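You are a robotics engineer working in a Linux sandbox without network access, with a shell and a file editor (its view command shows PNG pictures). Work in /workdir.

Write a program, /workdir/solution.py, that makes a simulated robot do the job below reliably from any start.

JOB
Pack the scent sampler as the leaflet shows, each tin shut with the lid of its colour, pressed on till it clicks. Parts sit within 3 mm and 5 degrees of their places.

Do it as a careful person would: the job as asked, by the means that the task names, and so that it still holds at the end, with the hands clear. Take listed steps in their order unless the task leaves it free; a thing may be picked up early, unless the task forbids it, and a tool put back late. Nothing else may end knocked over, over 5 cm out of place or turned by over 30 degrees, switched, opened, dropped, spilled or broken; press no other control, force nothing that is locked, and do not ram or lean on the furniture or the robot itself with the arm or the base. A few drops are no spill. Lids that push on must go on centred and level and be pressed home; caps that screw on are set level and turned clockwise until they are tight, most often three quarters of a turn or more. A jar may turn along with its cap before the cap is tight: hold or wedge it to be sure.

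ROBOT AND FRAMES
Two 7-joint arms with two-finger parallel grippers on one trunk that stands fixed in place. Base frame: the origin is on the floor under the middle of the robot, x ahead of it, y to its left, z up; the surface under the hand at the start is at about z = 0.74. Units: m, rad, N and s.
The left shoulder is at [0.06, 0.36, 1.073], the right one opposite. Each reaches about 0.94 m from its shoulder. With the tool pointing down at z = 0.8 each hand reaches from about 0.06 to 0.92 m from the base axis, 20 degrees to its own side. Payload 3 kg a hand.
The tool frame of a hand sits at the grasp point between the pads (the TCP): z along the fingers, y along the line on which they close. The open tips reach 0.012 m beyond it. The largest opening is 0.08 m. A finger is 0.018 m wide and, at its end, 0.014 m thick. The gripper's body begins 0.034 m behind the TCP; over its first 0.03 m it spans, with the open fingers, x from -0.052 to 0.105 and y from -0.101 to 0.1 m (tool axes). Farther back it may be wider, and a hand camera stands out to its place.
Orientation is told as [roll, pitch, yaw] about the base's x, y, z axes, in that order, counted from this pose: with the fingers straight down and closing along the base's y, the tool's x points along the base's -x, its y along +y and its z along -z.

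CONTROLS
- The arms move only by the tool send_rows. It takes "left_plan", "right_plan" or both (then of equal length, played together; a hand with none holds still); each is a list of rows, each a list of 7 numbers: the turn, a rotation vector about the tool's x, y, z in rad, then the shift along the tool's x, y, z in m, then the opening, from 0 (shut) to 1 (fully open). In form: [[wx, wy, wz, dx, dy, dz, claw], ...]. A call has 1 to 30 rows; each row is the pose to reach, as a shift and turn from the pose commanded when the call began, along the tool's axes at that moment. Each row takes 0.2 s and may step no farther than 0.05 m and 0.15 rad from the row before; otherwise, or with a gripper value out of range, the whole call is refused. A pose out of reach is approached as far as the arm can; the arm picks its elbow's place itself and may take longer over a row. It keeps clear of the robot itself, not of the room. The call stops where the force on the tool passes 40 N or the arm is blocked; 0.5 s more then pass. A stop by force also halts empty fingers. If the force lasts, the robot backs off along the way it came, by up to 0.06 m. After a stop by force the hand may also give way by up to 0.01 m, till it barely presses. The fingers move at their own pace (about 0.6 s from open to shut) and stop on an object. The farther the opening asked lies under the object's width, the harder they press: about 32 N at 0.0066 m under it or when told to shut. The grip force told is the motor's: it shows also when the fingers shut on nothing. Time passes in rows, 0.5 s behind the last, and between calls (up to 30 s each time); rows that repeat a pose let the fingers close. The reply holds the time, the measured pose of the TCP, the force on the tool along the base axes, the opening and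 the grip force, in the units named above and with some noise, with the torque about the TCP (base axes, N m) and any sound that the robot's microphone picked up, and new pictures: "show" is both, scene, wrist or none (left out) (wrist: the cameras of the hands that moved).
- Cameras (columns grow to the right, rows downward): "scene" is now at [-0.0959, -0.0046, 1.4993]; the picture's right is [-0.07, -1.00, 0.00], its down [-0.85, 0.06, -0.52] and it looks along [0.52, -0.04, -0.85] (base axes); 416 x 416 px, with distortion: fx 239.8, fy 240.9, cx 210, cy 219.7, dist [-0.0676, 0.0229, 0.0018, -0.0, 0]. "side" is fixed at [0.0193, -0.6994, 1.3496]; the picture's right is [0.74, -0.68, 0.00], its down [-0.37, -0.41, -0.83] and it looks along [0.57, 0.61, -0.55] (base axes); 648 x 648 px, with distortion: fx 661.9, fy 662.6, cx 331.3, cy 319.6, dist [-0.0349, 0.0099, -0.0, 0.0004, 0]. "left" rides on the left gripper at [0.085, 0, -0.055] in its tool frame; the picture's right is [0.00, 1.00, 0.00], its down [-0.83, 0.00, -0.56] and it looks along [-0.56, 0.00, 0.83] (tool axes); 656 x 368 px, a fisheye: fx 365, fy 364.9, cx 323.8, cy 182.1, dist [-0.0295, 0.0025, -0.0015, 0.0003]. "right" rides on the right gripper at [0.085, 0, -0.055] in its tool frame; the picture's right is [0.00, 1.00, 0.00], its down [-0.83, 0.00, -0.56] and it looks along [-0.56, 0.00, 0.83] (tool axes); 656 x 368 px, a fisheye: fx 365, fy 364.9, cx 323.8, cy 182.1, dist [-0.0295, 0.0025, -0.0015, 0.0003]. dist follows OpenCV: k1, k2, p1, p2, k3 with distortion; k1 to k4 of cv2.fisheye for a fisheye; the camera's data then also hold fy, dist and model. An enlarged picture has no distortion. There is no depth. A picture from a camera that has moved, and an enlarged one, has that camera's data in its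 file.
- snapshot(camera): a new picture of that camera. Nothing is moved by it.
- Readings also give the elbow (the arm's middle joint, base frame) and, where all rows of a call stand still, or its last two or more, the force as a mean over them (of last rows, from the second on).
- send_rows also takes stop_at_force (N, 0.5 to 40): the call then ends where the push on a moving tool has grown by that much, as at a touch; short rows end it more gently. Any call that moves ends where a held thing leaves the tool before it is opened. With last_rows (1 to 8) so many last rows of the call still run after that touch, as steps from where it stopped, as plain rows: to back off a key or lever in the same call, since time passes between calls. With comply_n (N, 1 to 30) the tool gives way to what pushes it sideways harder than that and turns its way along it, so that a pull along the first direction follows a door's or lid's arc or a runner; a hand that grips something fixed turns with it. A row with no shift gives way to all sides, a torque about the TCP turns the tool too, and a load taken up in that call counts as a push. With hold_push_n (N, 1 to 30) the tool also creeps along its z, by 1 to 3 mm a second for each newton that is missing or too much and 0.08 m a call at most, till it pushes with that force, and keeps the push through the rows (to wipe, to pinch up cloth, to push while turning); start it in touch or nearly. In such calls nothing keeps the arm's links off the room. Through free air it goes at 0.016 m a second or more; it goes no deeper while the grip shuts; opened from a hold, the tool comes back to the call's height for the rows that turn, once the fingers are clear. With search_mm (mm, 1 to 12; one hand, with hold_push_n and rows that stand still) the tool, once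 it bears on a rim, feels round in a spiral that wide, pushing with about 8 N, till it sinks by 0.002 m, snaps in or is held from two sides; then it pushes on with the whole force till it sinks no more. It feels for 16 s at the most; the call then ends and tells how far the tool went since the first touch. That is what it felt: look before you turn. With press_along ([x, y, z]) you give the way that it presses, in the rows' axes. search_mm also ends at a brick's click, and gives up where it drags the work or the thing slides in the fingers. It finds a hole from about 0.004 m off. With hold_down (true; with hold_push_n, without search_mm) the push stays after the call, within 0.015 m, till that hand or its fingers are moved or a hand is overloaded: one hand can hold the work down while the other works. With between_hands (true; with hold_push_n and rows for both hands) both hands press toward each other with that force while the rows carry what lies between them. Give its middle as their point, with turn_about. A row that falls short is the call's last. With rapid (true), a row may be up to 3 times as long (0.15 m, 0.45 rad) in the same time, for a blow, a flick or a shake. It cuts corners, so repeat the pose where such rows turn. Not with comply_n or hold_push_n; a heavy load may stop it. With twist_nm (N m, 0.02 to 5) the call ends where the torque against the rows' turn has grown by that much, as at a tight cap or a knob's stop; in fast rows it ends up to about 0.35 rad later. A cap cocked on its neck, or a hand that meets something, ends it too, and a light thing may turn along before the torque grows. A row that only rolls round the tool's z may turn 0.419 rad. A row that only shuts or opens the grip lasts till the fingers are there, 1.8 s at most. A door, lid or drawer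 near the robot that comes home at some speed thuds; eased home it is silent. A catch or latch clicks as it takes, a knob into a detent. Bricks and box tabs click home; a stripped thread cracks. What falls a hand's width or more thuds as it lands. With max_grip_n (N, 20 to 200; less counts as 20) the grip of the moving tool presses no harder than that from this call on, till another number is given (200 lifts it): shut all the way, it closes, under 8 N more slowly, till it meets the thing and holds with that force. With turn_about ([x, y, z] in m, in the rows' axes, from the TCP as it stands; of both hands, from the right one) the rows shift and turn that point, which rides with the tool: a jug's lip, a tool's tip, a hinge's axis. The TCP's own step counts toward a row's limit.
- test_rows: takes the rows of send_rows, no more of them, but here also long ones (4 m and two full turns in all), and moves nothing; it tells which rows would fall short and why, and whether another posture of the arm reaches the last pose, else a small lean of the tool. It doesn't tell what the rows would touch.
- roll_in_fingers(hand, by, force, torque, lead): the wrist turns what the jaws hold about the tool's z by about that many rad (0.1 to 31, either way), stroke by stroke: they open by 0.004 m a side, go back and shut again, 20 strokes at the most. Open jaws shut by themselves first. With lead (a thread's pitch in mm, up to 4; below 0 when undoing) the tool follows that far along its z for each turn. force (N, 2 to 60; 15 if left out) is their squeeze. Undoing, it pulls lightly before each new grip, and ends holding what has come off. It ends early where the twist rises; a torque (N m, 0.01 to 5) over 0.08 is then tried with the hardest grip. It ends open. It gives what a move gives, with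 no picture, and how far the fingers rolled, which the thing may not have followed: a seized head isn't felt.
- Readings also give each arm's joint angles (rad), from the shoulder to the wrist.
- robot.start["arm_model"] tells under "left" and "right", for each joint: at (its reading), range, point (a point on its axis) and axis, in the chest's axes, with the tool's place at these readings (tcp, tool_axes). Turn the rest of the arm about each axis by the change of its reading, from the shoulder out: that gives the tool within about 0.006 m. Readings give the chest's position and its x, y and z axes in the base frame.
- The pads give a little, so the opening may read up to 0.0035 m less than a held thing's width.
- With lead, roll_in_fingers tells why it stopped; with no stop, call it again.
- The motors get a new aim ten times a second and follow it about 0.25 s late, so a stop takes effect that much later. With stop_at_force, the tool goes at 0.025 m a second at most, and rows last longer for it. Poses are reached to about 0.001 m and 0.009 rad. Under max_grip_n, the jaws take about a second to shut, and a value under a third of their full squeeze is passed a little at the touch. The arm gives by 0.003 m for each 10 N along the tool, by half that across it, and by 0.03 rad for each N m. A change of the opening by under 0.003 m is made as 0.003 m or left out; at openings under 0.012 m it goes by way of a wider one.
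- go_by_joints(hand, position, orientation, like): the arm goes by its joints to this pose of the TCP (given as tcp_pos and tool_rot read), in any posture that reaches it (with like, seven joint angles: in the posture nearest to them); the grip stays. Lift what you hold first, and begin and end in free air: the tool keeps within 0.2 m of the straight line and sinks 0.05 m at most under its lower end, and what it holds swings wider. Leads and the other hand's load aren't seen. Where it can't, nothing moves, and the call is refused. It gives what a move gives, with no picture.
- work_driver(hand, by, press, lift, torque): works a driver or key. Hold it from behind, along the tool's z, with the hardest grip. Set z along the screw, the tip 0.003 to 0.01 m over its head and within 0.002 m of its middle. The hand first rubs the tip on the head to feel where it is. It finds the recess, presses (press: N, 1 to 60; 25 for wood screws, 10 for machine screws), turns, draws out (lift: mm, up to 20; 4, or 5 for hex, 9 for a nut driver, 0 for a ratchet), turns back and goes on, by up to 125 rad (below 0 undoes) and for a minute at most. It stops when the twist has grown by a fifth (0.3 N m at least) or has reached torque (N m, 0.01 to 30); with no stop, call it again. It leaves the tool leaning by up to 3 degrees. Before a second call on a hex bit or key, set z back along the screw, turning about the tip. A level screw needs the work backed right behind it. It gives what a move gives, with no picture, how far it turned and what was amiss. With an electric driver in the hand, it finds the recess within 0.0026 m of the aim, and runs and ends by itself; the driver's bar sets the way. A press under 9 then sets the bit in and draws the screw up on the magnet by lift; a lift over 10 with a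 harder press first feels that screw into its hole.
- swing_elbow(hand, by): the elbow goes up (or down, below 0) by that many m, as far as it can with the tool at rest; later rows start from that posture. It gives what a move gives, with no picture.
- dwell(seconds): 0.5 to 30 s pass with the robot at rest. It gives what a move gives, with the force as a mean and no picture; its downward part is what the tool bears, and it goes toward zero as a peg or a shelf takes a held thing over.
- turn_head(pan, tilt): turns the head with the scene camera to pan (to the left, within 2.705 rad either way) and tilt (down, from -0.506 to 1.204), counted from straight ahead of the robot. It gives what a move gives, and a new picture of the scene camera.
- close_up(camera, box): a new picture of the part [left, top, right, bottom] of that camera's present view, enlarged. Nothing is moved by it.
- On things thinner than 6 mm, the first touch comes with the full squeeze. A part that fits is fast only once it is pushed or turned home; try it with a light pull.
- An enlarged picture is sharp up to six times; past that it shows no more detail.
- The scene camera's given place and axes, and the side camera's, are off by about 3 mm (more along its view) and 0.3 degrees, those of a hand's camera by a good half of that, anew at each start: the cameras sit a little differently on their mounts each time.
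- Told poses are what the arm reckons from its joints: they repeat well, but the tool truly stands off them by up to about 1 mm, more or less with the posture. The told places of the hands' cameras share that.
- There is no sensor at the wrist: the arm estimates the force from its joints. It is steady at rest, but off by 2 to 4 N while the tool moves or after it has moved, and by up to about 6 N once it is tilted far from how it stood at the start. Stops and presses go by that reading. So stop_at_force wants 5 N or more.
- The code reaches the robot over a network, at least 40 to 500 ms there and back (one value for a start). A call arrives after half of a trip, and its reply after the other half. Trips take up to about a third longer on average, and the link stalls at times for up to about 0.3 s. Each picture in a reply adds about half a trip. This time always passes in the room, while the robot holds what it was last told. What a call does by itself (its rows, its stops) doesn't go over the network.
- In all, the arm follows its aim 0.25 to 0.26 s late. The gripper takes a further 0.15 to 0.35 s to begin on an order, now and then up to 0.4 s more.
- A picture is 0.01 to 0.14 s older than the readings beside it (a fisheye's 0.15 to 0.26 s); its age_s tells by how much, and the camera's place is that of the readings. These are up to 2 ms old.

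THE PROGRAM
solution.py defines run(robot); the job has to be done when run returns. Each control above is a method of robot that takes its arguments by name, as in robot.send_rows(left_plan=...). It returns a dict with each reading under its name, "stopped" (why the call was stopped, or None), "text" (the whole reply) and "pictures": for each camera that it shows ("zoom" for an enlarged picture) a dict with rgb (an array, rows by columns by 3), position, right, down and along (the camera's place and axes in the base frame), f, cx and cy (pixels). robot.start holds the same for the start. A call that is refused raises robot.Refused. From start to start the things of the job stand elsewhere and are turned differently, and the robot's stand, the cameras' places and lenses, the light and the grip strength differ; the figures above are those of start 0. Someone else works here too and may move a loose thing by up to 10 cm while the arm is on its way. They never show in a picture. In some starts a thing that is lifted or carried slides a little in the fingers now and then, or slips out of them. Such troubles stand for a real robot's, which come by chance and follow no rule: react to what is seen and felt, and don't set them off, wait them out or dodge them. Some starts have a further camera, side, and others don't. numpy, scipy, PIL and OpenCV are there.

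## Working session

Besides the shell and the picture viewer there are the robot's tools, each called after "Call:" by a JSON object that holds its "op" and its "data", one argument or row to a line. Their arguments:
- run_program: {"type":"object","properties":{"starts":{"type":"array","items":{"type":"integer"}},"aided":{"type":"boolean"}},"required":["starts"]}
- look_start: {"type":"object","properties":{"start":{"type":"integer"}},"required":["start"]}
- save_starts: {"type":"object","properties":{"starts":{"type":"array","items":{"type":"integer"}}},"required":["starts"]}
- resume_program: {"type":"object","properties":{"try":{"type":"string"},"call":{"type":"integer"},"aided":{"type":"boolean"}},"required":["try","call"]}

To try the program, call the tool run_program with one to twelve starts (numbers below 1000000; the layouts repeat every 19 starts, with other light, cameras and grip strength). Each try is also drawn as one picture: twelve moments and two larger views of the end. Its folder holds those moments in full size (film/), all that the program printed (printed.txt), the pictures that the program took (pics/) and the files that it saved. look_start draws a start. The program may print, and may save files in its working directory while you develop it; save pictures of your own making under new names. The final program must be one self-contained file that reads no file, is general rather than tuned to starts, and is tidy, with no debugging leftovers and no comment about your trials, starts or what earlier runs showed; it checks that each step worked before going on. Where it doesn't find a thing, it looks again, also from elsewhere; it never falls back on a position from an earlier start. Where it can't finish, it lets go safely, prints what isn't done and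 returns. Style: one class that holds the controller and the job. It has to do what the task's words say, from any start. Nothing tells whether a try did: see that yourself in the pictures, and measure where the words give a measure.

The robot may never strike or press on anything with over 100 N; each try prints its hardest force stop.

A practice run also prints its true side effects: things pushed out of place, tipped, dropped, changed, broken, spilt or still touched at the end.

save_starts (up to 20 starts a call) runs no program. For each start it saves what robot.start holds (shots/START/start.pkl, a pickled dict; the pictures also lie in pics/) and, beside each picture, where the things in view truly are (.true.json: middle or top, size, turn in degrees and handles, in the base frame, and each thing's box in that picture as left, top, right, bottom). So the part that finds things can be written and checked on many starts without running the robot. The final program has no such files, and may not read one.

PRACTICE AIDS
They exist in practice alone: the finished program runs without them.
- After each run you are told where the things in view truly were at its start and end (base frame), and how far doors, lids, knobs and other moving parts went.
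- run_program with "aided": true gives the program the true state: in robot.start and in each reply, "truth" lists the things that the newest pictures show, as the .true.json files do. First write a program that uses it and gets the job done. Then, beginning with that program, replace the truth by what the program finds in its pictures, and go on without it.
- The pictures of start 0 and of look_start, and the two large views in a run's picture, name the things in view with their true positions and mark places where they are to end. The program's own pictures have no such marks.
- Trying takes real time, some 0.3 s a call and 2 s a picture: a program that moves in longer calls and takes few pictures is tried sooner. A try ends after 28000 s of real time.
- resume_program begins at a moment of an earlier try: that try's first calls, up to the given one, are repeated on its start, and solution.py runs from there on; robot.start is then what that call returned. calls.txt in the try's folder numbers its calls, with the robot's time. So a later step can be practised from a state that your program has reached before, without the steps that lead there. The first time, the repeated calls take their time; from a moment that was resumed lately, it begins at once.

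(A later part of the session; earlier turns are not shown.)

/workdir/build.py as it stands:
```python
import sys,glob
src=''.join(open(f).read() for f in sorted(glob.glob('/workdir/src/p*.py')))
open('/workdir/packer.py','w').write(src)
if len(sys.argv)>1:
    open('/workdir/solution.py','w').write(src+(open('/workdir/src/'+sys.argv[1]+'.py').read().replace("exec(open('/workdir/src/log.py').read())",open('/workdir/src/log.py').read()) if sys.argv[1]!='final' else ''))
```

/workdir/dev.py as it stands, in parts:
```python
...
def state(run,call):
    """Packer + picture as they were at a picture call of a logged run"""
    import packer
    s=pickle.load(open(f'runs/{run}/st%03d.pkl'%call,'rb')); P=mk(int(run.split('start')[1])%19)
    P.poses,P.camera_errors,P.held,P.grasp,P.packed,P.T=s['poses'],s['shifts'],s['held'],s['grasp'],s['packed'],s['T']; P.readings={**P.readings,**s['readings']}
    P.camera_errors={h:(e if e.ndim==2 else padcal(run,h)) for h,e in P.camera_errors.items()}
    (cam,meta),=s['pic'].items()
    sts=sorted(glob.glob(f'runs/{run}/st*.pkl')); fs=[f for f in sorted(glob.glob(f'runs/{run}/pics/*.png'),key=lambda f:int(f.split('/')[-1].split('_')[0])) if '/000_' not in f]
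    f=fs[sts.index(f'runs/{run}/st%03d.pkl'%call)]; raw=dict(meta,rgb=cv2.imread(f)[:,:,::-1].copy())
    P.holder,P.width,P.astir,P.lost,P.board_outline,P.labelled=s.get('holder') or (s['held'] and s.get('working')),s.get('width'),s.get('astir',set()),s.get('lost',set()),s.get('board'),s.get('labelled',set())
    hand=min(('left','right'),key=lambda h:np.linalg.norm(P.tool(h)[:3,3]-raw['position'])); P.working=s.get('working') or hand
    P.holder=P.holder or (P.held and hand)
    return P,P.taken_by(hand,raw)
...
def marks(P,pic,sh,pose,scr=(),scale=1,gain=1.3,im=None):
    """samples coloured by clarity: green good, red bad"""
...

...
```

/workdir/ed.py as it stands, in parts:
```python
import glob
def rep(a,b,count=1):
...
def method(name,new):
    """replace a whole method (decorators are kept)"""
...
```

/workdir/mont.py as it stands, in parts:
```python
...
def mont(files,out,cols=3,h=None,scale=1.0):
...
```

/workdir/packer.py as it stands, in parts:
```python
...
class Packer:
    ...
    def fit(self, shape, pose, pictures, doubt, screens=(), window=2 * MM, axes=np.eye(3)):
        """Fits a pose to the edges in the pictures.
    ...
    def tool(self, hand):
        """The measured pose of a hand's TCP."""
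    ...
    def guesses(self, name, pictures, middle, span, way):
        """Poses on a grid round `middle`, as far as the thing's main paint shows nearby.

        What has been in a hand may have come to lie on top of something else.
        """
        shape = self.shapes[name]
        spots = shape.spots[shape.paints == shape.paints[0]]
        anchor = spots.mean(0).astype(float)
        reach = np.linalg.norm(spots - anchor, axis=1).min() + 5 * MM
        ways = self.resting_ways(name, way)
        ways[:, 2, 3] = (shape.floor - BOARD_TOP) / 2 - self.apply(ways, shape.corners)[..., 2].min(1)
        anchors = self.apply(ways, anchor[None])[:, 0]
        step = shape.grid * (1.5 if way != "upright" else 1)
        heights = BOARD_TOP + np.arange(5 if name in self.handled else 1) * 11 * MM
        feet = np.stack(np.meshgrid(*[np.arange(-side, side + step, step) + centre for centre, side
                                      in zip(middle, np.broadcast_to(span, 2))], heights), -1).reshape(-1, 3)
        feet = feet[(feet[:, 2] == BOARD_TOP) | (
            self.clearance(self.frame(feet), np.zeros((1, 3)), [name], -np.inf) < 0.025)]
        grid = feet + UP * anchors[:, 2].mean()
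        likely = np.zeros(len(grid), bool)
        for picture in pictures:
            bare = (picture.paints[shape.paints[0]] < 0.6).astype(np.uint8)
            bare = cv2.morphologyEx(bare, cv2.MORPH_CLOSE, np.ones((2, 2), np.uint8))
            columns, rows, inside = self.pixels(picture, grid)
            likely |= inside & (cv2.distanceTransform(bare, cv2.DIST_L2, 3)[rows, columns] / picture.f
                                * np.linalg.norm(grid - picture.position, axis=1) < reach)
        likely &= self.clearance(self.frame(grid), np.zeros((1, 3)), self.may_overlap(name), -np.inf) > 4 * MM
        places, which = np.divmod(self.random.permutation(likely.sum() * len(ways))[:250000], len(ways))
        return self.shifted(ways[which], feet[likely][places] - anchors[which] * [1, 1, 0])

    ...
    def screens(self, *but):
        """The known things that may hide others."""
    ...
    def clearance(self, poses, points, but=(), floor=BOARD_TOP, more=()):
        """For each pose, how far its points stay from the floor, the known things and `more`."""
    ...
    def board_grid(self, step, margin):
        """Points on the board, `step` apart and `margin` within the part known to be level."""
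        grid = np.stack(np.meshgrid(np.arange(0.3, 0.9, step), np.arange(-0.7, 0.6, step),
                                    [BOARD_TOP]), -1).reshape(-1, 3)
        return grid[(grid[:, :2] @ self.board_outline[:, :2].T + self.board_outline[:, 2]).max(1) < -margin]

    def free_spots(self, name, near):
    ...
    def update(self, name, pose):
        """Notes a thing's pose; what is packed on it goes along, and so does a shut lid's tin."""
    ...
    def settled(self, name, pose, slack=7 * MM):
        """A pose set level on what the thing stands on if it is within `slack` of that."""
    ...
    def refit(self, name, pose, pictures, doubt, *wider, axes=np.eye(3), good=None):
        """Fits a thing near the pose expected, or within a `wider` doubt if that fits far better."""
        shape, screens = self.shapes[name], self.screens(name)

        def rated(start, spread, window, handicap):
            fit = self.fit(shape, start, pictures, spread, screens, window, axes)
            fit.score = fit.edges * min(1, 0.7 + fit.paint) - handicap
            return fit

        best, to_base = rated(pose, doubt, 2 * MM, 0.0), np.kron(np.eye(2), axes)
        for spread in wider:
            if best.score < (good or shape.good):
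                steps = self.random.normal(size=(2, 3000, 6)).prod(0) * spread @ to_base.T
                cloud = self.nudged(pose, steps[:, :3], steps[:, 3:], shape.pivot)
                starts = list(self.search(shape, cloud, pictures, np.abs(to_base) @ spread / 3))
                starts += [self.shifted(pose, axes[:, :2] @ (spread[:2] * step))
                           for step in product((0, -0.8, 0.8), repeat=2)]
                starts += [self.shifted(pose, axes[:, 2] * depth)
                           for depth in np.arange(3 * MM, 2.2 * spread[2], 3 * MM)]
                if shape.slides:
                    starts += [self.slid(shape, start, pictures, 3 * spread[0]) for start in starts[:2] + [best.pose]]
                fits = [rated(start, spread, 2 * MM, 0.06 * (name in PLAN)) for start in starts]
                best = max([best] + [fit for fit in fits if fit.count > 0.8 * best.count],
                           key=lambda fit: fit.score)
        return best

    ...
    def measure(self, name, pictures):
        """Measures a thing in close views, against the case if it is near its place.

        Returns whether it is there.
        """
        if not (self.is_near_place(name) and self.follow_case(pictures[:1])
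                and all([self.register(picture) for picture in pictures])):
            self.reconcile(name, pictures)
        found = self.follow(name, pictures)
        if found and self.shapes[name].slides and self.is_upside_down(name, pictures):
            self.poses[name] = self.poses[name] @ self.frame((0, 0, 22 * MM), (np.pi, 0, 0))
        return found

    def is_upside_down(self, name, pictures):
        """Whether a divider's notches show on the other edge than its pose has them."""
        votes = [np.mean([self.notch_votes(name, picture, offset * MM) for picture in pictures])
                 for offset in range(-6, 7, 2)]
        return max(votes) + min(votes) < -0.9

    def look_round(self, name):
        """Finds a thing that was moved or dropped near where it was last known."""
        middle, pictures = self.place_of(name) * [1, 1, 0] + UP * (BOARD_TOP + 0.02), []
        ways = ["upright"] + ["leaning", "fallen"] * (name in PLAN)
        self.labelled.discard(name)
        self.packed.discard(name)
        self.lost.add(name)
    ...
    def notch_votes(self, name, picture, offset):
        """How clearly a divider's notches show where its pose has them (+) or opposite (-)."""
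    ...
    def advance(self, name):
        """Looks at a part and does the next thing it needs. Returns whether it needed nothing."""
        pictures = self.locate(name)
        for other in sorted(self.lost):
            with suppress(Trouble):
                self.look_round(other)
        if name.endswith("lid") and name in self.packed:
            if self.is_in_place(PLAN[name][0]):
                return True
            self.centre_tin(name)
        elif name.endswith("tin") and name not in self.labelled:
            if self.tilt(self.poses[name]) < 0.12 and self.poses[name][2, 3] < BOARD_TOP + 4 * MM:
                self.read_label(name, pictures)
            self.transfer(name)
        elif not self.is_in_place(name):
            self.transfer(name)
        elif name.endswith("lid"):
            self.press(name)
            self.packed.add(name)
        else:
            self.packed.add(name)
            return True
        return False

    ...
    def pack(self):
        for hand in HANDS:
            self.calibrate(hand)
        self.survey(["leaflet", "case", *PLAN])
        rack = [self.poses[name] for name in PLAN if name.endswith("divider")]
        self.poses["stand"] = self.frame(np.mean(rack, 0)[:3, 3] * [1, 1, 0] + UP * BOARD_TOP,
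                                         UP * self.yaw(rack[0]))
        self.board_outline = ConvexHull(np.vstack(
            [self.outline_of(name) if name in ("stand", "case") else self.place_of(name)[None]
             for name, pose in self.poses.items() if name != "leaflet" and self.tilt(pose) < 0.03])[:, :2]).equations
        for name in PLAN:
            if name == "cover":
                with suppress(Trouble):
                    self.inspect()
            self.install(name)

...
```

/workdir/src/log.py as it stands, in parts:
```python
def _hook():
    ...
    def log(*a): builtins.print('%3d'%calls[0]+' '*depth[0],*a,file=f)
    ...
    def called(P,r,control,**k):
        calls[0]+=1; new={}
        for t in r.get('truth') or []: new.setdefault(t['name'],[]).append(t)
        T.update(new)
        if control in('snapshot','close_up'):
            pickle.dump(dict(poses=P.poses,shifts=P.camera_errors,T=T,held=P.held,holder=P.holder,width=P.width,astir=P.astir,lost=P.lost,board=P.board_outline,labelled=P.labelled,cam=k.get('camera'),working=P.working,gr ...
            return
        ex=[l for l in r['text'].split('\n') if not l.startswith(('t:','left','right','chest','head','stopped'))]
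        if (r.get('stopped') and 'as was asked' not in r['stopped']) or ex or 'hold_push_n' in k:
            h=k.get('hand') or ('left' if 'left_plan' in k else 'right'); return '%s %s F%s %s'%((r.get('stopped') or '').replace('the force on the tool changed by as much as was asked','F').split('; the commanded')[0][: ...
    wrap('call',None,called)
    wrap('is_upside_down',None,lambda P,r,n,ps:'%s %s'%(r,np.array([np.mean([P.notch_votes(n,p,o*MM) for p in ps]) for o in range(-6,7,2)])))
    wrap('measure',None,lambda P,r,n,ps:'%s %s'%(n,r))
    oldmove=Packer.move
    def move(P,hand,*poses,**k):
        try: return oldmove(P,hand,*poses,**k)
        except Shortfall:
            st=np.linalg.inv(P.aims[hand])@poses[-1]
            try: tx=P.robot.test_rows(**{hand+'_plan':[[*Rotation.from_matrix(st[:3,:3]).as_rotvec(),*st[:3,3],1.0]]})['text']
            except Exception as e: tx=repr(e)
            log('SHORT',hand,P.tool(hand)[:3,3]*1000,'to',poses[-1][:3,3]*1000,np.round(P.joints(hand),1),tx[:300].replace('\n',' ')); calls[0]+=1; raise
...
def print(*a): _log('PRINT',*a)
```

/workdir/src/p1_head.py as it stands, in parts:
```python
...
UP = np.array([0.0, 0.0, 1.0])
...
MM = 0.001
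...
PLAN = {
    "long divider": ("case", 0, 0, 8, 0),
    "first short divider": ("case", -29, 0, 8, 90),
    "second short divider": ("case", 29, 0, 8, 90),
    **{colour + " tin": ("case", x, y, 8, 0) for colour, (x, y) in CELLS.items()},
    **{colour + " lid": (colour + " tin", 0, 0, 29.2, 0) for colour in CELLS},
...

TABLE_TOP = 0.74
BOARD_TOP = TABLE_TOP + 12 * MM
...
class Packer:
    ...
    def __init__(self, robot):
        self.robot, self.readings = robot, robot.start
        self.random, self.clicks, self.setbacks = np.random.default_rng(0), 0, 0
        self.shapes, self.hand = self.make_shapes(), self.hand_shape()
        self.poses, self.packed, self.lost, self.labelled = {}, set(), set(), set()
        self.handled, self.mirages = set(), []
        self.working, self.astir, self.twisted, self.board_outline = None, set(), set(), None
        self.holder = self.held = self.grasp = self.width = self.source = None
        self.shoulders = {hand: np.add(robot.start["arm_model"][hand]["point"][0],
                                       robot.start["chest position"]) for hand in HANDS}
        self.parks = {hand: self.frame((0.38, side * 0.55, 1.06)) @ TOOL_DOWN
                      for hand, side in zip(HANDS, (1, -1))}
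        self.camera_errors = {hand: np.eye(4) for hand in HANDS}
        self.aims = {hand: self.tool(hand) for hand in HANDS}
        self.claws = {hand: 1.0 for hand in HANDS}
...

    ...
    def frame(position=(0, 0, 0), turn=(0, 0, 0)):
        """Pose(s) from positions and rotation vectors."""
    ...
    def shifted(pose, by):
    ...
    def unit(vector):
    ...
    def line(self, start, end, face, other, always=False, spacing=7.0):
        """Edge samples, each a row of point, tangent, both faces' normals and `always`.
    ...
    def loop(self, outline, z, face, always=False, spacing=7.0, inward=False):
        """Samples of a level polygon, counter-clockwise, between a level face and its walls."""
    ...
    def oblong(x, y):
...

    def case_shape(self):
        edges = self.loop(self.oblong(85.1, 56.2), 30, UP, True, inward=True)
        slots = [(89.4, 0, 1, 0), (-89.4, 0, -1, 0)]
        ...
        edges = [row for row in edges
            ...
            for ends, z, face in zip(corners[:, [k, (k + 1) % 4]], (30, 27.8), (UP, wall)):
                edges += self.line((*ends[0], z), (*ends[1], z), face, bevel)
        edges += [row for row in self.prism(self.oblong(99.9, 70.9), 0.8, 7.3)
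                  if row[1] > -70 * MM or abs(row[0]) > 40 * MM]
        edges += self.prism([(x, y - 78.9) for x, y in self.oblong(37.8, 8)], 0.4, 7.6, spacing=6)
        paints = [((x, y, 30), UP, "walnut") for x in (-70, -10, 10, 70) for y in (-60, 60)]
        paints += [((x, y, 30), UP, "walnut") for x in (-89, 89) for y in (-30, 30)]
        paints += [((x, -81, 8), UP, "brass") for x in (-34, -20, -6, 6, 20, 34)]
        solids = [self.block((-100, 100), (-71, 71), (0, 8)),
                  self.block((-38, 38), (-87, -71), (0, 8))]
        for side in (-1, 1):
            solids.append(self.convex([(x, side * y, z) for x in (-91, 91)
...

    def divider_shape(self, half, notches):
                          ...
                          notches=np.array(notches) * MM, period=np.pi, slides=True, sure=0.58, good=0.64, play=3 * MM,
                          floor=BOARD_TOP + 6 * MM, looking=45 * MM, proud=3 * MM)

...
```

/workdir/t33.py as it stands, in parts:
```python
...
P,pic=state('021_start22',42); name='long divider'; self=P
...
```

```bash
cd /workdir && cat > t42.py <<'EOF'
from dev import *
import sys
np.set_printoptions(precision=1,suppress=True); ims=[]
for a in sys.argv[1:]:
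    run,c=a.split(':'); P,p=state(run,int(c)); sh=P.shapes['case']; k=P.poses['case']; res={}
    for dx in range(-6,7,3):
        for dy in range(-9,7,3):
            f=P.fit(sh,P.shifted(k,[dx*1e-3,dy*1e-3,0]),[p],[.004,.004,.001,.002,.002,.004],P.screens('case'))
            res[tuple(np.round((f.pose-k)[:3,3]*1000).tolist())]=f
    top=sorted(res.items(),key=lambda kv:-kv[1].edges)[:7]
    print(run,p.position,p.axes[:,2],{h:(e[:3,3]*1000,np.degrees(Rot.from_matrix(e[:3,:3]).as_rotvec())) for h,e in P.camera_errors.items()},'\n',[(a,round(float(f.edges),2),f.count) for a,f in top])
    for a,f in top[:1]: ims.append(marks(P,p,sh,f.pose,P.screens('case')))
mont(ims,'v/a.png',2)
EOF
python t42.py 025_start51:29 025_start51:86 025_start56:377 025_start51:182
```

```text
025_start51 [0.5 0.1 0.9] [ 0.3 -0.8 -0.5] {'left': (array([-1.1,  0.5, -0.5]), array([-0.,  0.,  0.])), 'right': (array([-0.2, -1. , -1. ]), array([ 0., -0., -0.]))} 
 [((-1.0, -5.0, -2.0), 0.76, 132), ((-1.0, -7.0, -2.0), 0.75, 131), ((0.0, -0.0, -1.0), 0.73, 133), ((1.0, 0.0, -1.0), 0.73, 133), ((-0.0, -0.0, 1.0), 0.72, 131), ((4.0, -7.0, -1.0), 0.69, 127), ((6.0, -1.0, -1.0), 0.67, 128)]
025_start51 [0.5 0.1 0.9] [ 0.3 -0.8 -0.5] {'left': (array([-1.1,  0.5, -0.5]), array([-0.,  0.,  0.])), 'right': (array([-0.2, -1. , -1. ]), array([ 0., -0., -0.]))} 
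 [((-1.0, -7.0, -2.0), 0.77, 131), ((-1.0, -5.0, -2.0), 0.75, 132), ((-1.0, -5.0, -1.0), 0.74, 132), ((-0.0, -0.0, -1.0), 0.74, 133), ((-1.0, -0.0, 1.0), 0.74, 132), ((4.0, -6.0, -1.0), 0.67, 127), ((4.0, -7.0, -1.0), 0.66, 127)]
025_start56 [ 0.8 -0.2  0.9] [-0.4  0.4 -0.8] {'left': (array([ 2.6, -0.1, -1. ]), array([-0.,  0.,  0.])), 'right': (array([ 1.7, -0.4, -5.2]), array([ 0.1, -0. , -0. ]))} 
 [((-3.0, 1.0, 0.0), 0.73, 100), ((3.0, 0.0, -2.0), 0.72, 84), ((-5.0, 1.0, -2.0), 0.72, 100), ((-4.0, 2.0, -2.0), 0.72, 100), ((2.0, -1.0, 1.0), 0.72, 94), ((-3.0, 9.0, -2.0), 0.71, 89), ((-2.0, 1.0, 1.0), 0.7, 99)]
025_start51 [0.5 0.1 0.9] [ 0.3 -0.8 -0.5] {'left': (array([-1.1,  0.5, -0.5]), array([-0.,  0.,  0.])), 'right': (array([-0.2, -1. , -1. ]), array([ 0., -0., -0.]))} 
 [((2.0, -3.0, -2.0), 0.83, 164), ((1.0, -7.0, -2.0), 0.71, 164), ((7.0, -4.0, -2.0), 0.71, 166), ((1.0, -0.0, 1.0), 0.69, 170), ((2.0, -0.0, -1.0), 0.67, 168), ((0.0, -9.0, -2.0), 0.67, 164), ((3.0, 5.0, 1.0), 0.66, 172)]
```

View /workdir/v/a.png

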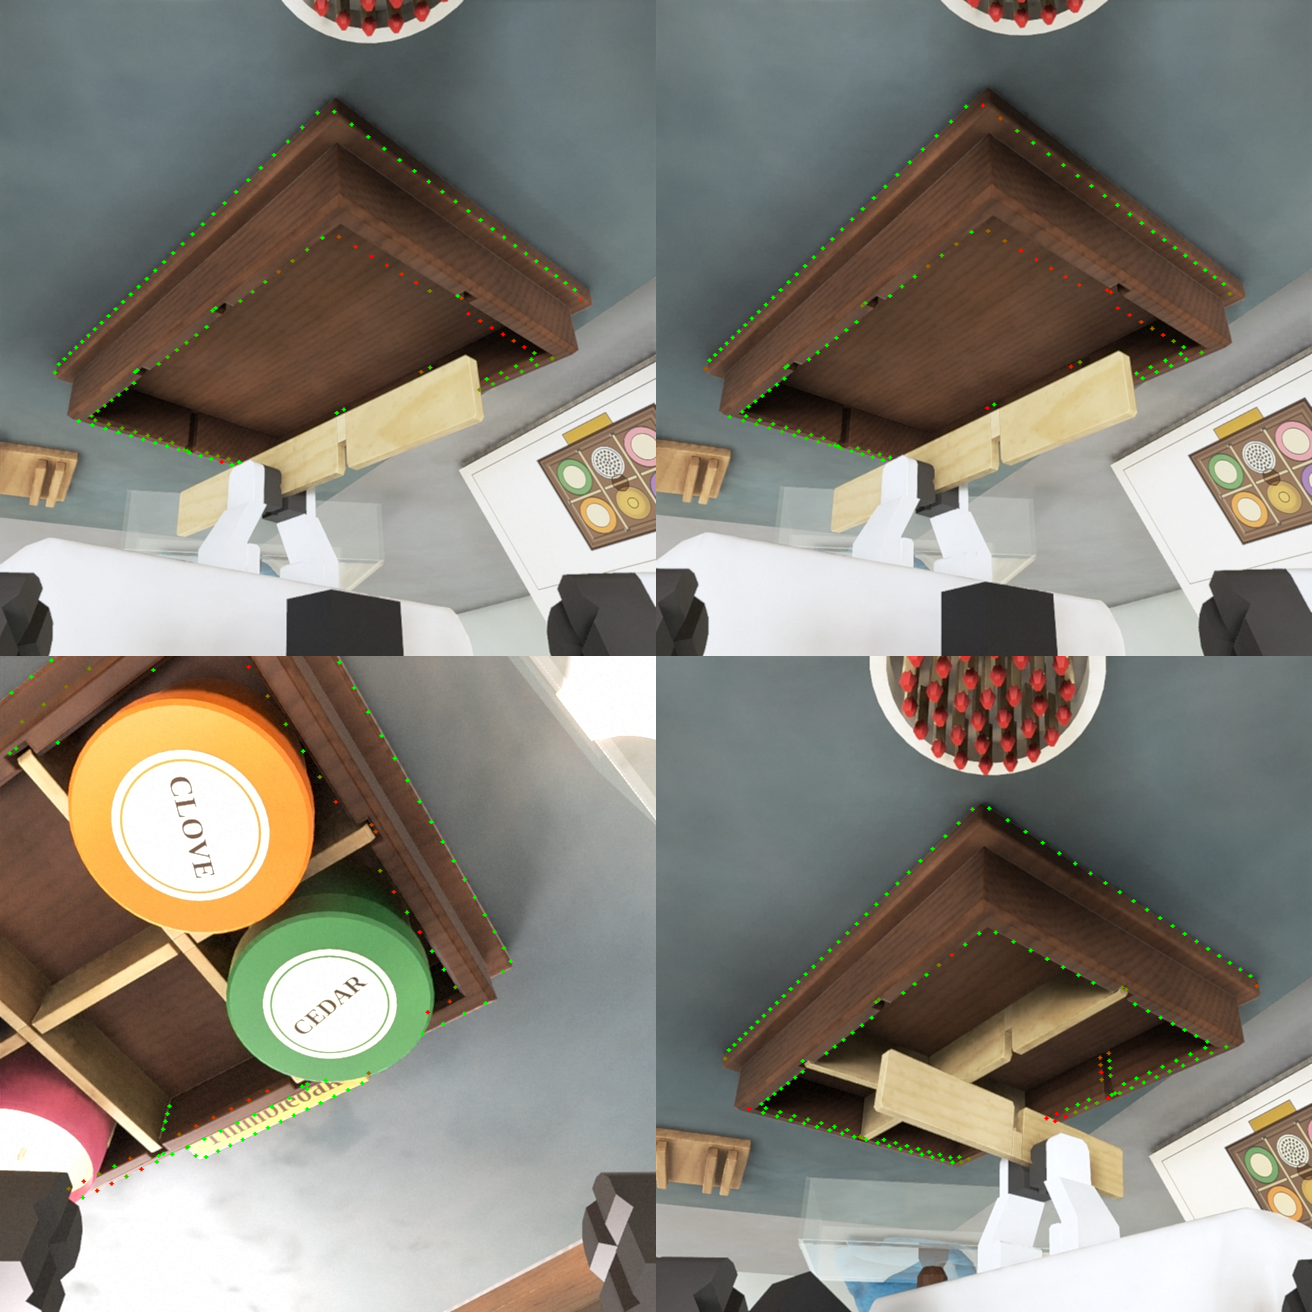

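```bash
cd /workdir && cat > e30.py <<'EOF'
from ed import *
rep('''    def case_shape(self):
''','''    def case_shape(self, dividers=()):
        """The case; the tops of the `dividers` in it count among its edges."""
''')
rep('''                edges += self.line((*ends[0], z), (*ends[1], z), face, bevel)
''','''                edges += self.line((*ends[0], z), (*ends[1], z), face, bevel)
        for x, y in self.oblong(1, 1):
            for corner, wall in (((90.9 * x, 63.9 * y), (0, y, 0)), ((93.05 * x, 61.8 * y), (x, 0, 0))):
                edges += self.line((*corner, 9), (*corner, 27), wall, self.unit((x, y, 0)), spacing=2.5)
        for name in dividers:
            _, x, _, _, turn = PLAN[name]
            half = self.shapes[name].corners[:, 0].max() / MM - 4
            outline = np.add(self.oblong(2, half) if turn else self.oblong(half, 2), (x, 0))
            edges += [row for row in self.loop(outline, 30, UP, True) if abs(row[4 if turn else 3]) > 0.5]
''')
rep('''        else:
            self.packed.add(name)
            return True
''','''        else:
            self.packed.add(name)
            self.shapes["case"] = self.case_shape(self.packed & set(DIVIDERS))
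            return True
''')
rep('''TABLE_TOP = 0.74''','''DIVIDERS = list(PLAN)[:3]

TABLE_TOP = 0.74''')
rep('''}

DIVIDERS''','''}
DIVIDERS''')
rep('''        rack = [self.poses[name] for name in PLAN if name.endswith("divider")]''','''        rack = [self.poses[name] for name in DIVIDERS]''')
rep('''            fit.score = fit.edges * min(1, 0.7 + fit.paint) - handicap
''','''            if name not in PLAN:
                handicap = min(0.08, 12 * np.linalg.norm((fit.pose - pose)[:3, 3]))
            fit.score = fit.edges * min(1, 0.7 + fit.paint) - handicap
''')
rep('2 * MM, 0.06 * (name in PLAN)) for start','2 * MM, 0.06) for start')
rep('looking=45 * MM, proud=3 * MM)','looking=45 * MM, proud=6 * MM)')
rep('''        What has been in a hand may have come to lie on top of something else.
''','''        A part may be beside the board, and, once it has been in a hand, on top of something else.
''')
rep('''        heights = BOARD_TOP + np.arange(5 if name in self.handled else 1) * 11 * MM
''','''        heights = BOARD_TOP + np.arange(-(name in PLAN), 5 if name in self.handled else 1) * 11.5 * MM
''')
rep('''        feet = feet[(feet[:, 2] == BOARD_TOP) | (
            self.clearance(self.frame(feet), np.zeros((1, 3)), [name], -np.inf) < 0.025)]
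''','''        propped = self.clearance(self.frame(feet), np.zeros((1, 3)), [name], -np.inf) < 0.025
        feet = feet[np.where(feet[:, 2] < BOARD_TOP, ~self.on_board(feet, 0.0),
                             (feet[:, 2] == BOARD_TOP) | propped)]
''')
rep('''        return grid[(grid[:, :2] @ self.board_outline[:, :2].T + self.board_outline[:, 2]).max(1) < -margin]
''','''        return grid[self.on_board(grid, margin)]

    def on_board(self, points, margin):
        return (points[:, :2] @ self.board_outline[:, :2].T + self.board_outline[:, 2]).max(1) < -margin
''')
rep('''self.working, self.astir, self.twisted, self.board_outline = None, set(), set(), None''','''self.working, self.astir, self.twisted = None, set(), set()
        self.board_outline = np.zeros((1, 3))''')
rep('''        if found and self.shapes[name].slides and self.is_upside_down(name, pictures):
            self.poses[name] = self.poses[name] @ self.frame((0, 0, 22 * MM), (np.pi, 0, 0))
        return found
''','''        if found and self.is_upside_down(name, pictures):
            self.update(name, self.settled(name, self.turned_over(name)))
        return found

    def turned_over(self, name):
        return self.poses[name] @ self.frame(self.shapes[name].height * UP, (np.pi, 0, 0))
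''')
method('is_upside_down','''    def is_upside_down(self, name, pictures):
        """Whether a divider, tin or lid, whose outline is alike both ways up, shows the other way."""
        if name in DIVIDERS:
            votes = [np.mean([self.notch_votes(name, picture, offset * MM) for picture in pictures])
                     for offset in range(-6, 7, 2)]
            return max(votes) + min(votes) < -0.9
        if name in self.packed or not name.endswith(("tin", "lid")):
            return False
        fits = [self.fit(self.shapes[name], pose, pictures, [2 * MM] * 3 + [0.03] * 3, self.screens(name))
                for pose in (self.poses[name], self.turned_over(name))]
        return fits[1].score > fits[0].score + 0.1
''')
s=open('src/log.py').read().replace("for o in range(-6,7,2)])))\n","for o in range(-6,7,2)])) if n in DIVIDERS else r and 'True')\n")
open('src/log.py','w').write(s)
s=open('dev.py').read().replace("    hand=min(('left','right'),key=lambda h:np.linalg.norm(P.tool(h)","    P.board_outline=np.zeros((1,3)) if P.board_outline is None else P.board_outline; P.shapes['case']=P.case_shape(P.packed&set(packer.DIVIDERS)); P.handled=s.get('handled',set())\n    hand=min(('left','right'),key=lambda h:np.linalg.norm(P.tool(h)")
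open('dev.py','w').write(s)
s=open('src/log.py').read().replace("dict(poses=P.poses,shifts=","dict(handled=P.handled,poses=P.poses,shifts=");open('src/log.py','w').write(s)
EOF
python e30.py && python build.py && python t42.py 025_start51:29 025_start51:86 025_start56:377 025_start56:391 025_start51:182 024_start46:561 024_start57:74 | grep -v left; cat t6.py
```

```text
 [((-1.0, -7.0, -2.0), 0.74, 145), ((1.0, 0.0, -1.0), 0.72, 147), ((-1.0, -5.0, -1.0), 0.72, 146), ((-1.0, 1.0, -1.0), 0.68, 147), ((-0.0, -0.0, 1.0), 0.68, 145), ((3.0, -2.0, 0.0), 0.66, 142), ((6.0, -1.0, -1.0), 0.64, 142)]
 [((-2.0, -7.0, -2.0), 0.75, 145), ((-1.0, -5.0, -1.0), 0.73, 146), ((0.0, -0.0, -1.0), 0.72, 147), ((-2.0, 1.0, -1.0), 0.71, 147), ((-1.0, -0.0, 1.0), 0.7, 146), ((-2.0, 1.0, 1.0), 0.67, 146), ((3.0, -3.0, -2.0), 0.67, 145)]
 [((-3.0, 1.0, 1.0), 0.79, 170), ((-3.0, 1.0, 0.0), 0.76, 170), ((-3.0, 2.0, -0.0), 0.74, 171), ((3.0, -1.0, 1.0), 0.65, 156), ((-2.0, 5.0, 0.0), 0.64, 168), ((6.0, -1.0, 1.0), 0.64, 144), ((5.0, 7.0, -2.0), 0.62, 125)]
 [((-2.0, 0.0, 1.0), 0.78, 176), ((-2.0, 1.0, 0.0), 0.77, 176), ((3.0, -1.0, 1.0), 0.65, 159), ((6.0, -2.0, 1.0), 0.64, 146), ((5.0, 7.0, -3.0), 0.63, 127), ((-2.0, 3.0, 0.0), 0.62, 171), ((5.0, -1.0, -0.0), 0.62, 143)]
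 [((1.0, -0.0, 1.0), 0.69, 224), ((2.0, 1.0, 1.0), 0.69, 224), ((2.0, -1.0, -1.0), 0.68, 201), ((0.0, -7.0, -2.0), 0.66, 201), ((7.0, -4.0, -2.0), 0.65, 210), ((3.0, 5.0, 1.0), 0.65, 223), ((2.0, 0.0, -0.0), 0.64, 219)]
 [((-0.0, 0.0, 0.0), 0.73, 235), ((-1.0, 1.0, -0.0), 0.62, 204), ((-1.0, 5.0, -0.0), 0.57, 246), ((-0.0, -2.0, 1.0), 0.56, 229), ((-0.0, 2.0, 0.0), 0.56, 244), ((3.0, 1.0, -0.0), 0.56, 224), ((-0.0, -8.0, 0.0), 0.55, 218)]
 [((-3.0, 0.0, 1.0), 0.8, 184), ((-3.0, 0.0, 0.0), 0.78, 184), ((-3.0, -5.0, 1.0), 0.74, 184), ((-3.0, 5.0, 1.0), 0.69, 191), ((-3.0, -8.0, 1.0), 0.68, 179), ((2.0, -2.0, 1.0), 0.57, 182), ((2.0, -0.0, 1.0), 0.56, 187)]
from dev import *
import sys,time,packer
NM={'case':'sampler case','cover':'case cover','first short divider':'short divider','second short divider':'short divider','leaflet':'sampler leaflet'}
for run in sys.argv[1:]:
    k=0 if run<'016' else 2
    cs=calls(run)[k:k+4]; pics=[state(run,c)[1] for c in cs]; P,_=state(run,cs[-1]); P.poses={}; P.lost=set(['leaflet','case',*packer.PLAN]); out=[]
    t=time.time()
    for n in ['leaflet','case',*packer.PLAN]:
        r=P.seek(n,pics,*(((0.85,-0.1),(0.25,0.35)) if n=='leaflet' else packer.WORKING_AREA),['upright']+['leaning']*(n in packer.PLAN)); e=''
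        if r.score>P.shapes[n].sure:
            P.update(n,r.pose); P.lost.discard(n)
            if NM.get(n,n) in P.T: e=min(np.linalg.norm((P.place_of(n)-u['centre'])[:2]) for u in P.T[NM.get(n,n)]); e='/%.1f'%(e*1000)+('t%.0f'%np.degrees(P.tilt(r.pose)) if P.tilt(r.pose)>0.01 else '')
        out.append('%s %.0f%s'%(n[:2]+n.split()[-1][0],r.score*100,e))
    print(run,' '.join(out),'%.0fs'%(time.time()-t),flush=True)
```

```bash
cd /workdir && ls && wc -l src/*.py && cat build.py ed.py dev.py
```

```text
aided.py
ba.py
build.py
cal.py
chk.py
dev.py
e1.py
e10.py
e11.py
e12.py
e13.py
e14.py
e15.py
e16.py
e17.py
e18.py
e19.py
e2.py
e20.py
e21.py
e22.py
e23.py
e24.py
e25.py
e26.py
e27.py
e28.py
e29.py
e3.py
e30.py
e4.py
e5.py
e6.py
e7.py
e8.py
e9.py
ed.py
log.txt
mont.py
packer.py
pics
runs
sh.py
shots
show.py
sm.py
solution.py
src
src_bak1
start0
t1.py
t10.py
t11.py
t12.py
t13.py
t14.py
t15.py
t16.py
t17.py
t18.py
t19.py
t2.py
t20.py
t21.py
t22.py
t23.py
t24.py
t25.py
t26.py
t27.py
t28.py
t29.py
t3.py
t30.py
t31.py
t32.py
t33.py
t34.py
t35.py
t36.py
t37.py
t38.py
t39.py
t4.py
t40.py
t41.py
t42.py
t5.py
t6.py
t7.py
t8.py
t9.py
tr.py
truth19.txt
v
    16 src/collect.py
    24 src/drop.py
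    11 src/head.py
    75 src/log.py
   483 src/p1_head.py
   282 src/p2_see.py
   168 src/p3_move.py
    96 src/p4_find.py
   290 src/p5_plan.py
   779 src/p6_job.py
  2224 total
import sys,glob
src=''.join(open(f).read() for f in sorted(glob.glob('/workdir/src/p*.py')))
open('/workdir/packer.py','w').write(src)
if len(sys.argv)>1:
    open('/workdir/solution.py','w').write(src+(open('/workdir/src/'+sys.argv[1]+'.py').read().replace("exec(open('/workdir/src/log.py').read())",open('/workdir/src/log.py').read()) if sys.argv[1]!='final' else ''))
import glob
def rep(a,b,count=1):
    hits=[f for f in glob.glob('/workdir/src/p*.py') if a in open(f).read()]
    assert len(hits)==1,(a,hits); s=open(hits[0]).read(); assert s.count(a)==count,(a,s.count(a)); open(hits[0],'w').write(s.replace(a,b))
def span(a,b,new):
    """replace from the start of text a up to the start of text b (or end of file if b is None)"""
    hits=[f for f in glob.glob('/workdir/src/p*.py') if a in open(f).read()]
    assert len(hits)==1,(a,hits); s=open(hits[0]).read(); i=s.index(a); j=s.index(b,i+1) if b else len(s); open(hits[0],'w').write(s[:i]+new+s[j:])
def method(name,new):
    """replace a whole method (decorators are kept)"""
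    import re
    a='    def %s('%name; hits=[f for f in glob.glob('/workdir/src/p*.py') if a in open(f).read()]
    assert len(hits)==1,(a,hits); s=open(hits[0]).read(); i=s.index(a); m=re.search(r'\n\n(    def |    @|    # ---|\ndef )',s[i:])
    j=i+m.start()+1 if m else len(s); open(hits[0],'w').write(s[:i]+new+(s[j:] if new else s[j+1:]))
import json,cv2,numpy as np,glob
from mont import mont
def load(path):
    path=path[:-4] if path.endswith('.png') else path
    p=json.load(open(path+'.json'))
    for k in('position','right','down','along','dist'):
        if k in p: p[k]=np.array(p[k],float)
    p['rgb']=cv2.imread(path+'.png')[:,:,::-1].copy()
    return p
def proj(p,X):
    d=np.asarray(X,float)-p['position']; x,y,z=d@p['right'],d@p['down'],d@p['along']
    fy=p.get('fy',p['f'])
    if p.get('model')=='fisheye':
        r=np.hypot(x,y)+1e-12; th=np.arctan2(r,z); k=p['dist']
        td=th*(1+k[0]*th**2+k[1]*th**4+k[2]*th**6+k[3]*th**8)
        a,b=td*x/r,td*y/r
    else:
        a,b=x/z,y/z
        if p.get('model')=='radial':
            k=p['dist'];r2=a*a+b*b;s=1+k[0]*r2+k[1]*r2**2+k[4]*r2**3
            a,b=a*s+2*k[2]*a*b+k[3]*(r2+2*a*a),b*s+k[2]*(r2+2*b*b)+2*k[3]*a*b
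    return np.stack([p['cx']+p['f']*a,p['cy']+fy*b],-1)
def ortho(p,O,U,V,ur,vr,res,grid=0.01,gain=1.0):
    us=np.arange(ur[0],ur[1],res);vs=np.arange(vr[0],vr[1],res)
    X=np.array(O)+us[None,:,None]*np.array(U)+vs[:,None,None]*np.array(V)
    m=proj(p,X).astype(np.float32)
    im=cv2.remap(p['rgb'],m[...,0],m[...,1],cv2.INTER_CUBIC)[:,:,::-1].copy()
    if gain!=1: im=(255*(im/255.)**(1/gain)).astype(np.uint8)
    if grid:
        for u in np.arange(np.ceil(ur[0]/grid),ur[1]/grid)*grid:
            x=int(round((u-ur[0])/res));cv2.line(im,(x,0),(x,8),(0,255,255),1);cv2.putText(im,'%d'%round(u*1000),(x-8,20),0,0.35,(0,255,255),1)
        for v in np.arange(np.ceil(vr[0]/grid),vr[1]/grid)*grid:
            y=int(round((v-vr[0])/res));cv2.line(im,(0,y),(8,y),(0,255,255),1);cv2.putText(im,'%d'%round(v*1000),(10,y+4),0,0.35,(0,255,255),1)
    return im
import pickle
from scipy.spatial.transform import Rotation as Rot
def truth(s):
    T={}
    for f in sorted(glob.glob(f'shots/{s}/pics/*.true.json')):
        for t in json.load(open(f))['things']: T[(t['name'],tuple(t['centre']))]=t
    return list(T.values())
def tpose(t):
    a=np.radians(t['yaw']); M=np.eye(4); M[:3,:3]=Rot.from_rotvec([0,0,a]).as_matrix(); M[:3,3]=t['centre']; M[2,3]-=t['size'][2]/2
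    if t['name']=='sampler case': M[:3,3]+=M[:3,1]*0.008
    return M
def mk():
    import packer
    P=packer.Packer.__new__(packer.Packer); P.random=np.random.default_rng(0); P.shapes=P.make_shapes(); return P
def draw(P,pic,items,scale=1,gain=1.3):
    im=(255*(pic.rgb[:,:,::-1]/255.)**(1/gain)).astype(np.uint8); im=cv2.resize(im,None,fx=scale,fy=scale,interpolation=cv2.INTER_CUBIC)
    for it in items:
        sh,pose=it[:2]; ch=P.visible_edges(sh,pose,pic,it[2] if len(it)>2 else [])
        for u,v in P.project(pic,P.apply(pose,sh.points[ch].astype(float))):
            cv2.circle(im,(int(((u+.5)*scale-.5)*16),int(((v+.5)*scale-.5)*16)),18,(255,255,0),-1,cv2.LINE_AA,4)
    return im
from types import SimpleNamespace as NS
def mk(s=0):
    import packer
    return packer.Packer(NS(start=pickle.load(open(f'shots/{s}/start.pkl','rb'))))
def state(run,call):
    """Packer + picture as they were at a picture call of a logged run"""
    import packer
    s=pickle.load(open(f'runs/{run}/st%03d.pkl'%call,'rb')); P=mk(int(run.split('start')[1])%19)
    P.poses,P.camera_errors,P.held,P.grasp,P.packed,P.T=s['poses'],s['shifts'],s['held'],s['grasp'],s['packed'],s['T']; P.readings={**P.readings,**s['readings']}
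    P.camera_errors={h:(e if e.ndim==2 else padcal(run,h)) for h,e in P.camera_errors.items()}
    (cam,meta),=s['pic'].items()
    sts=sorted(glob.glob(f'runs/{run}/st*.pkl')); fs=[f for f in sorted(glob.glob(f'runs/{run}/pics/*.png'),key=lambda f:int(f.split('/')[-1].split('_')[0])) if '/000_' not in f]
    f=fs[sts.index(f'runs/{run}/st%03d.pkl'%call)]; raw=dict(meta,rgb=cv2.imread(f)[:,:,::-1].copy())
    P.holder,P.width,P.astir,P.lost,P.board_outline,P.labelled=s.get('holder') or (s['held'] and s.get('working')),s.get('width'),s.get('astir',set()),s.get('lost',set()),s.get('board'),s.get('labelled',set())
    P.board_outline=np.zeros((1,3)) if P.board_outline is None else P.board_outline; P.shapes['case']=P.case_shape(P.packed&set(packer.DIVIDERS)); P.handled=s.get('handled',set())
    hand=min(('left','right'),key=lambda h:np.linalg.norm(P.tool(h)[:3,3]-raw['position'])); P.working=s.get('working') or hand
    P.holder=P.holder or (P.held and hand)
    return P,P.taken_by(hand,raw)
def calls(run): return [int(f.split('st')[-1][:-4]) for f in sorted(glob.glob(f'runs/{run}/st*.pkl'))]
def marks(P,pic,sh,pose,scr=(),scale=1,gain=1.3,im=None):
    """samples coloured by clarity: green good, red bad"""
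    if im is None: im=cv2.resize((255*(pic.rgb[:,:,::-1]/255.)**(1/gain)).astype(np.uint8),None,fx=scale,fy=scale,interpolation=cv2.INTER_CUBIC)
    ch=P.visible_edges(sh,pose,pic,scr); c=P.edge_offsets(sh,pose,pic,ch,0.00045)[2]
    for (u,v),k in zip(P.project(pic,P.apply(pose,sh.points[ch].astype(float))),c):
        cv2.circle(im,(int(((u+.5)*scale-.5)*16),int(((v+.5)*scale-.5)*16)),24,(0,int(255*k),int(255*(1-k))),-1,cv2.LINE_AA,4)
    return im

_pc={}
def padcal(run,h):
    if (run,h) not in _pc:
        _pc[run,h]=np.eye(4); o=[k for k in('left','right') if k!=h][0]; had=(run,o) in _pc; _pc.setdefault((run,o),np.eye(4))
        P,pic=state(run,calls(run)[0 if h=='left' else 2]); P.glance=lambda h:pic; P.calibrate(h); _pc[run,h]=P.camera_errors[h]
        if not had: del _pc[run,o]
    return _pc[run,h]
```

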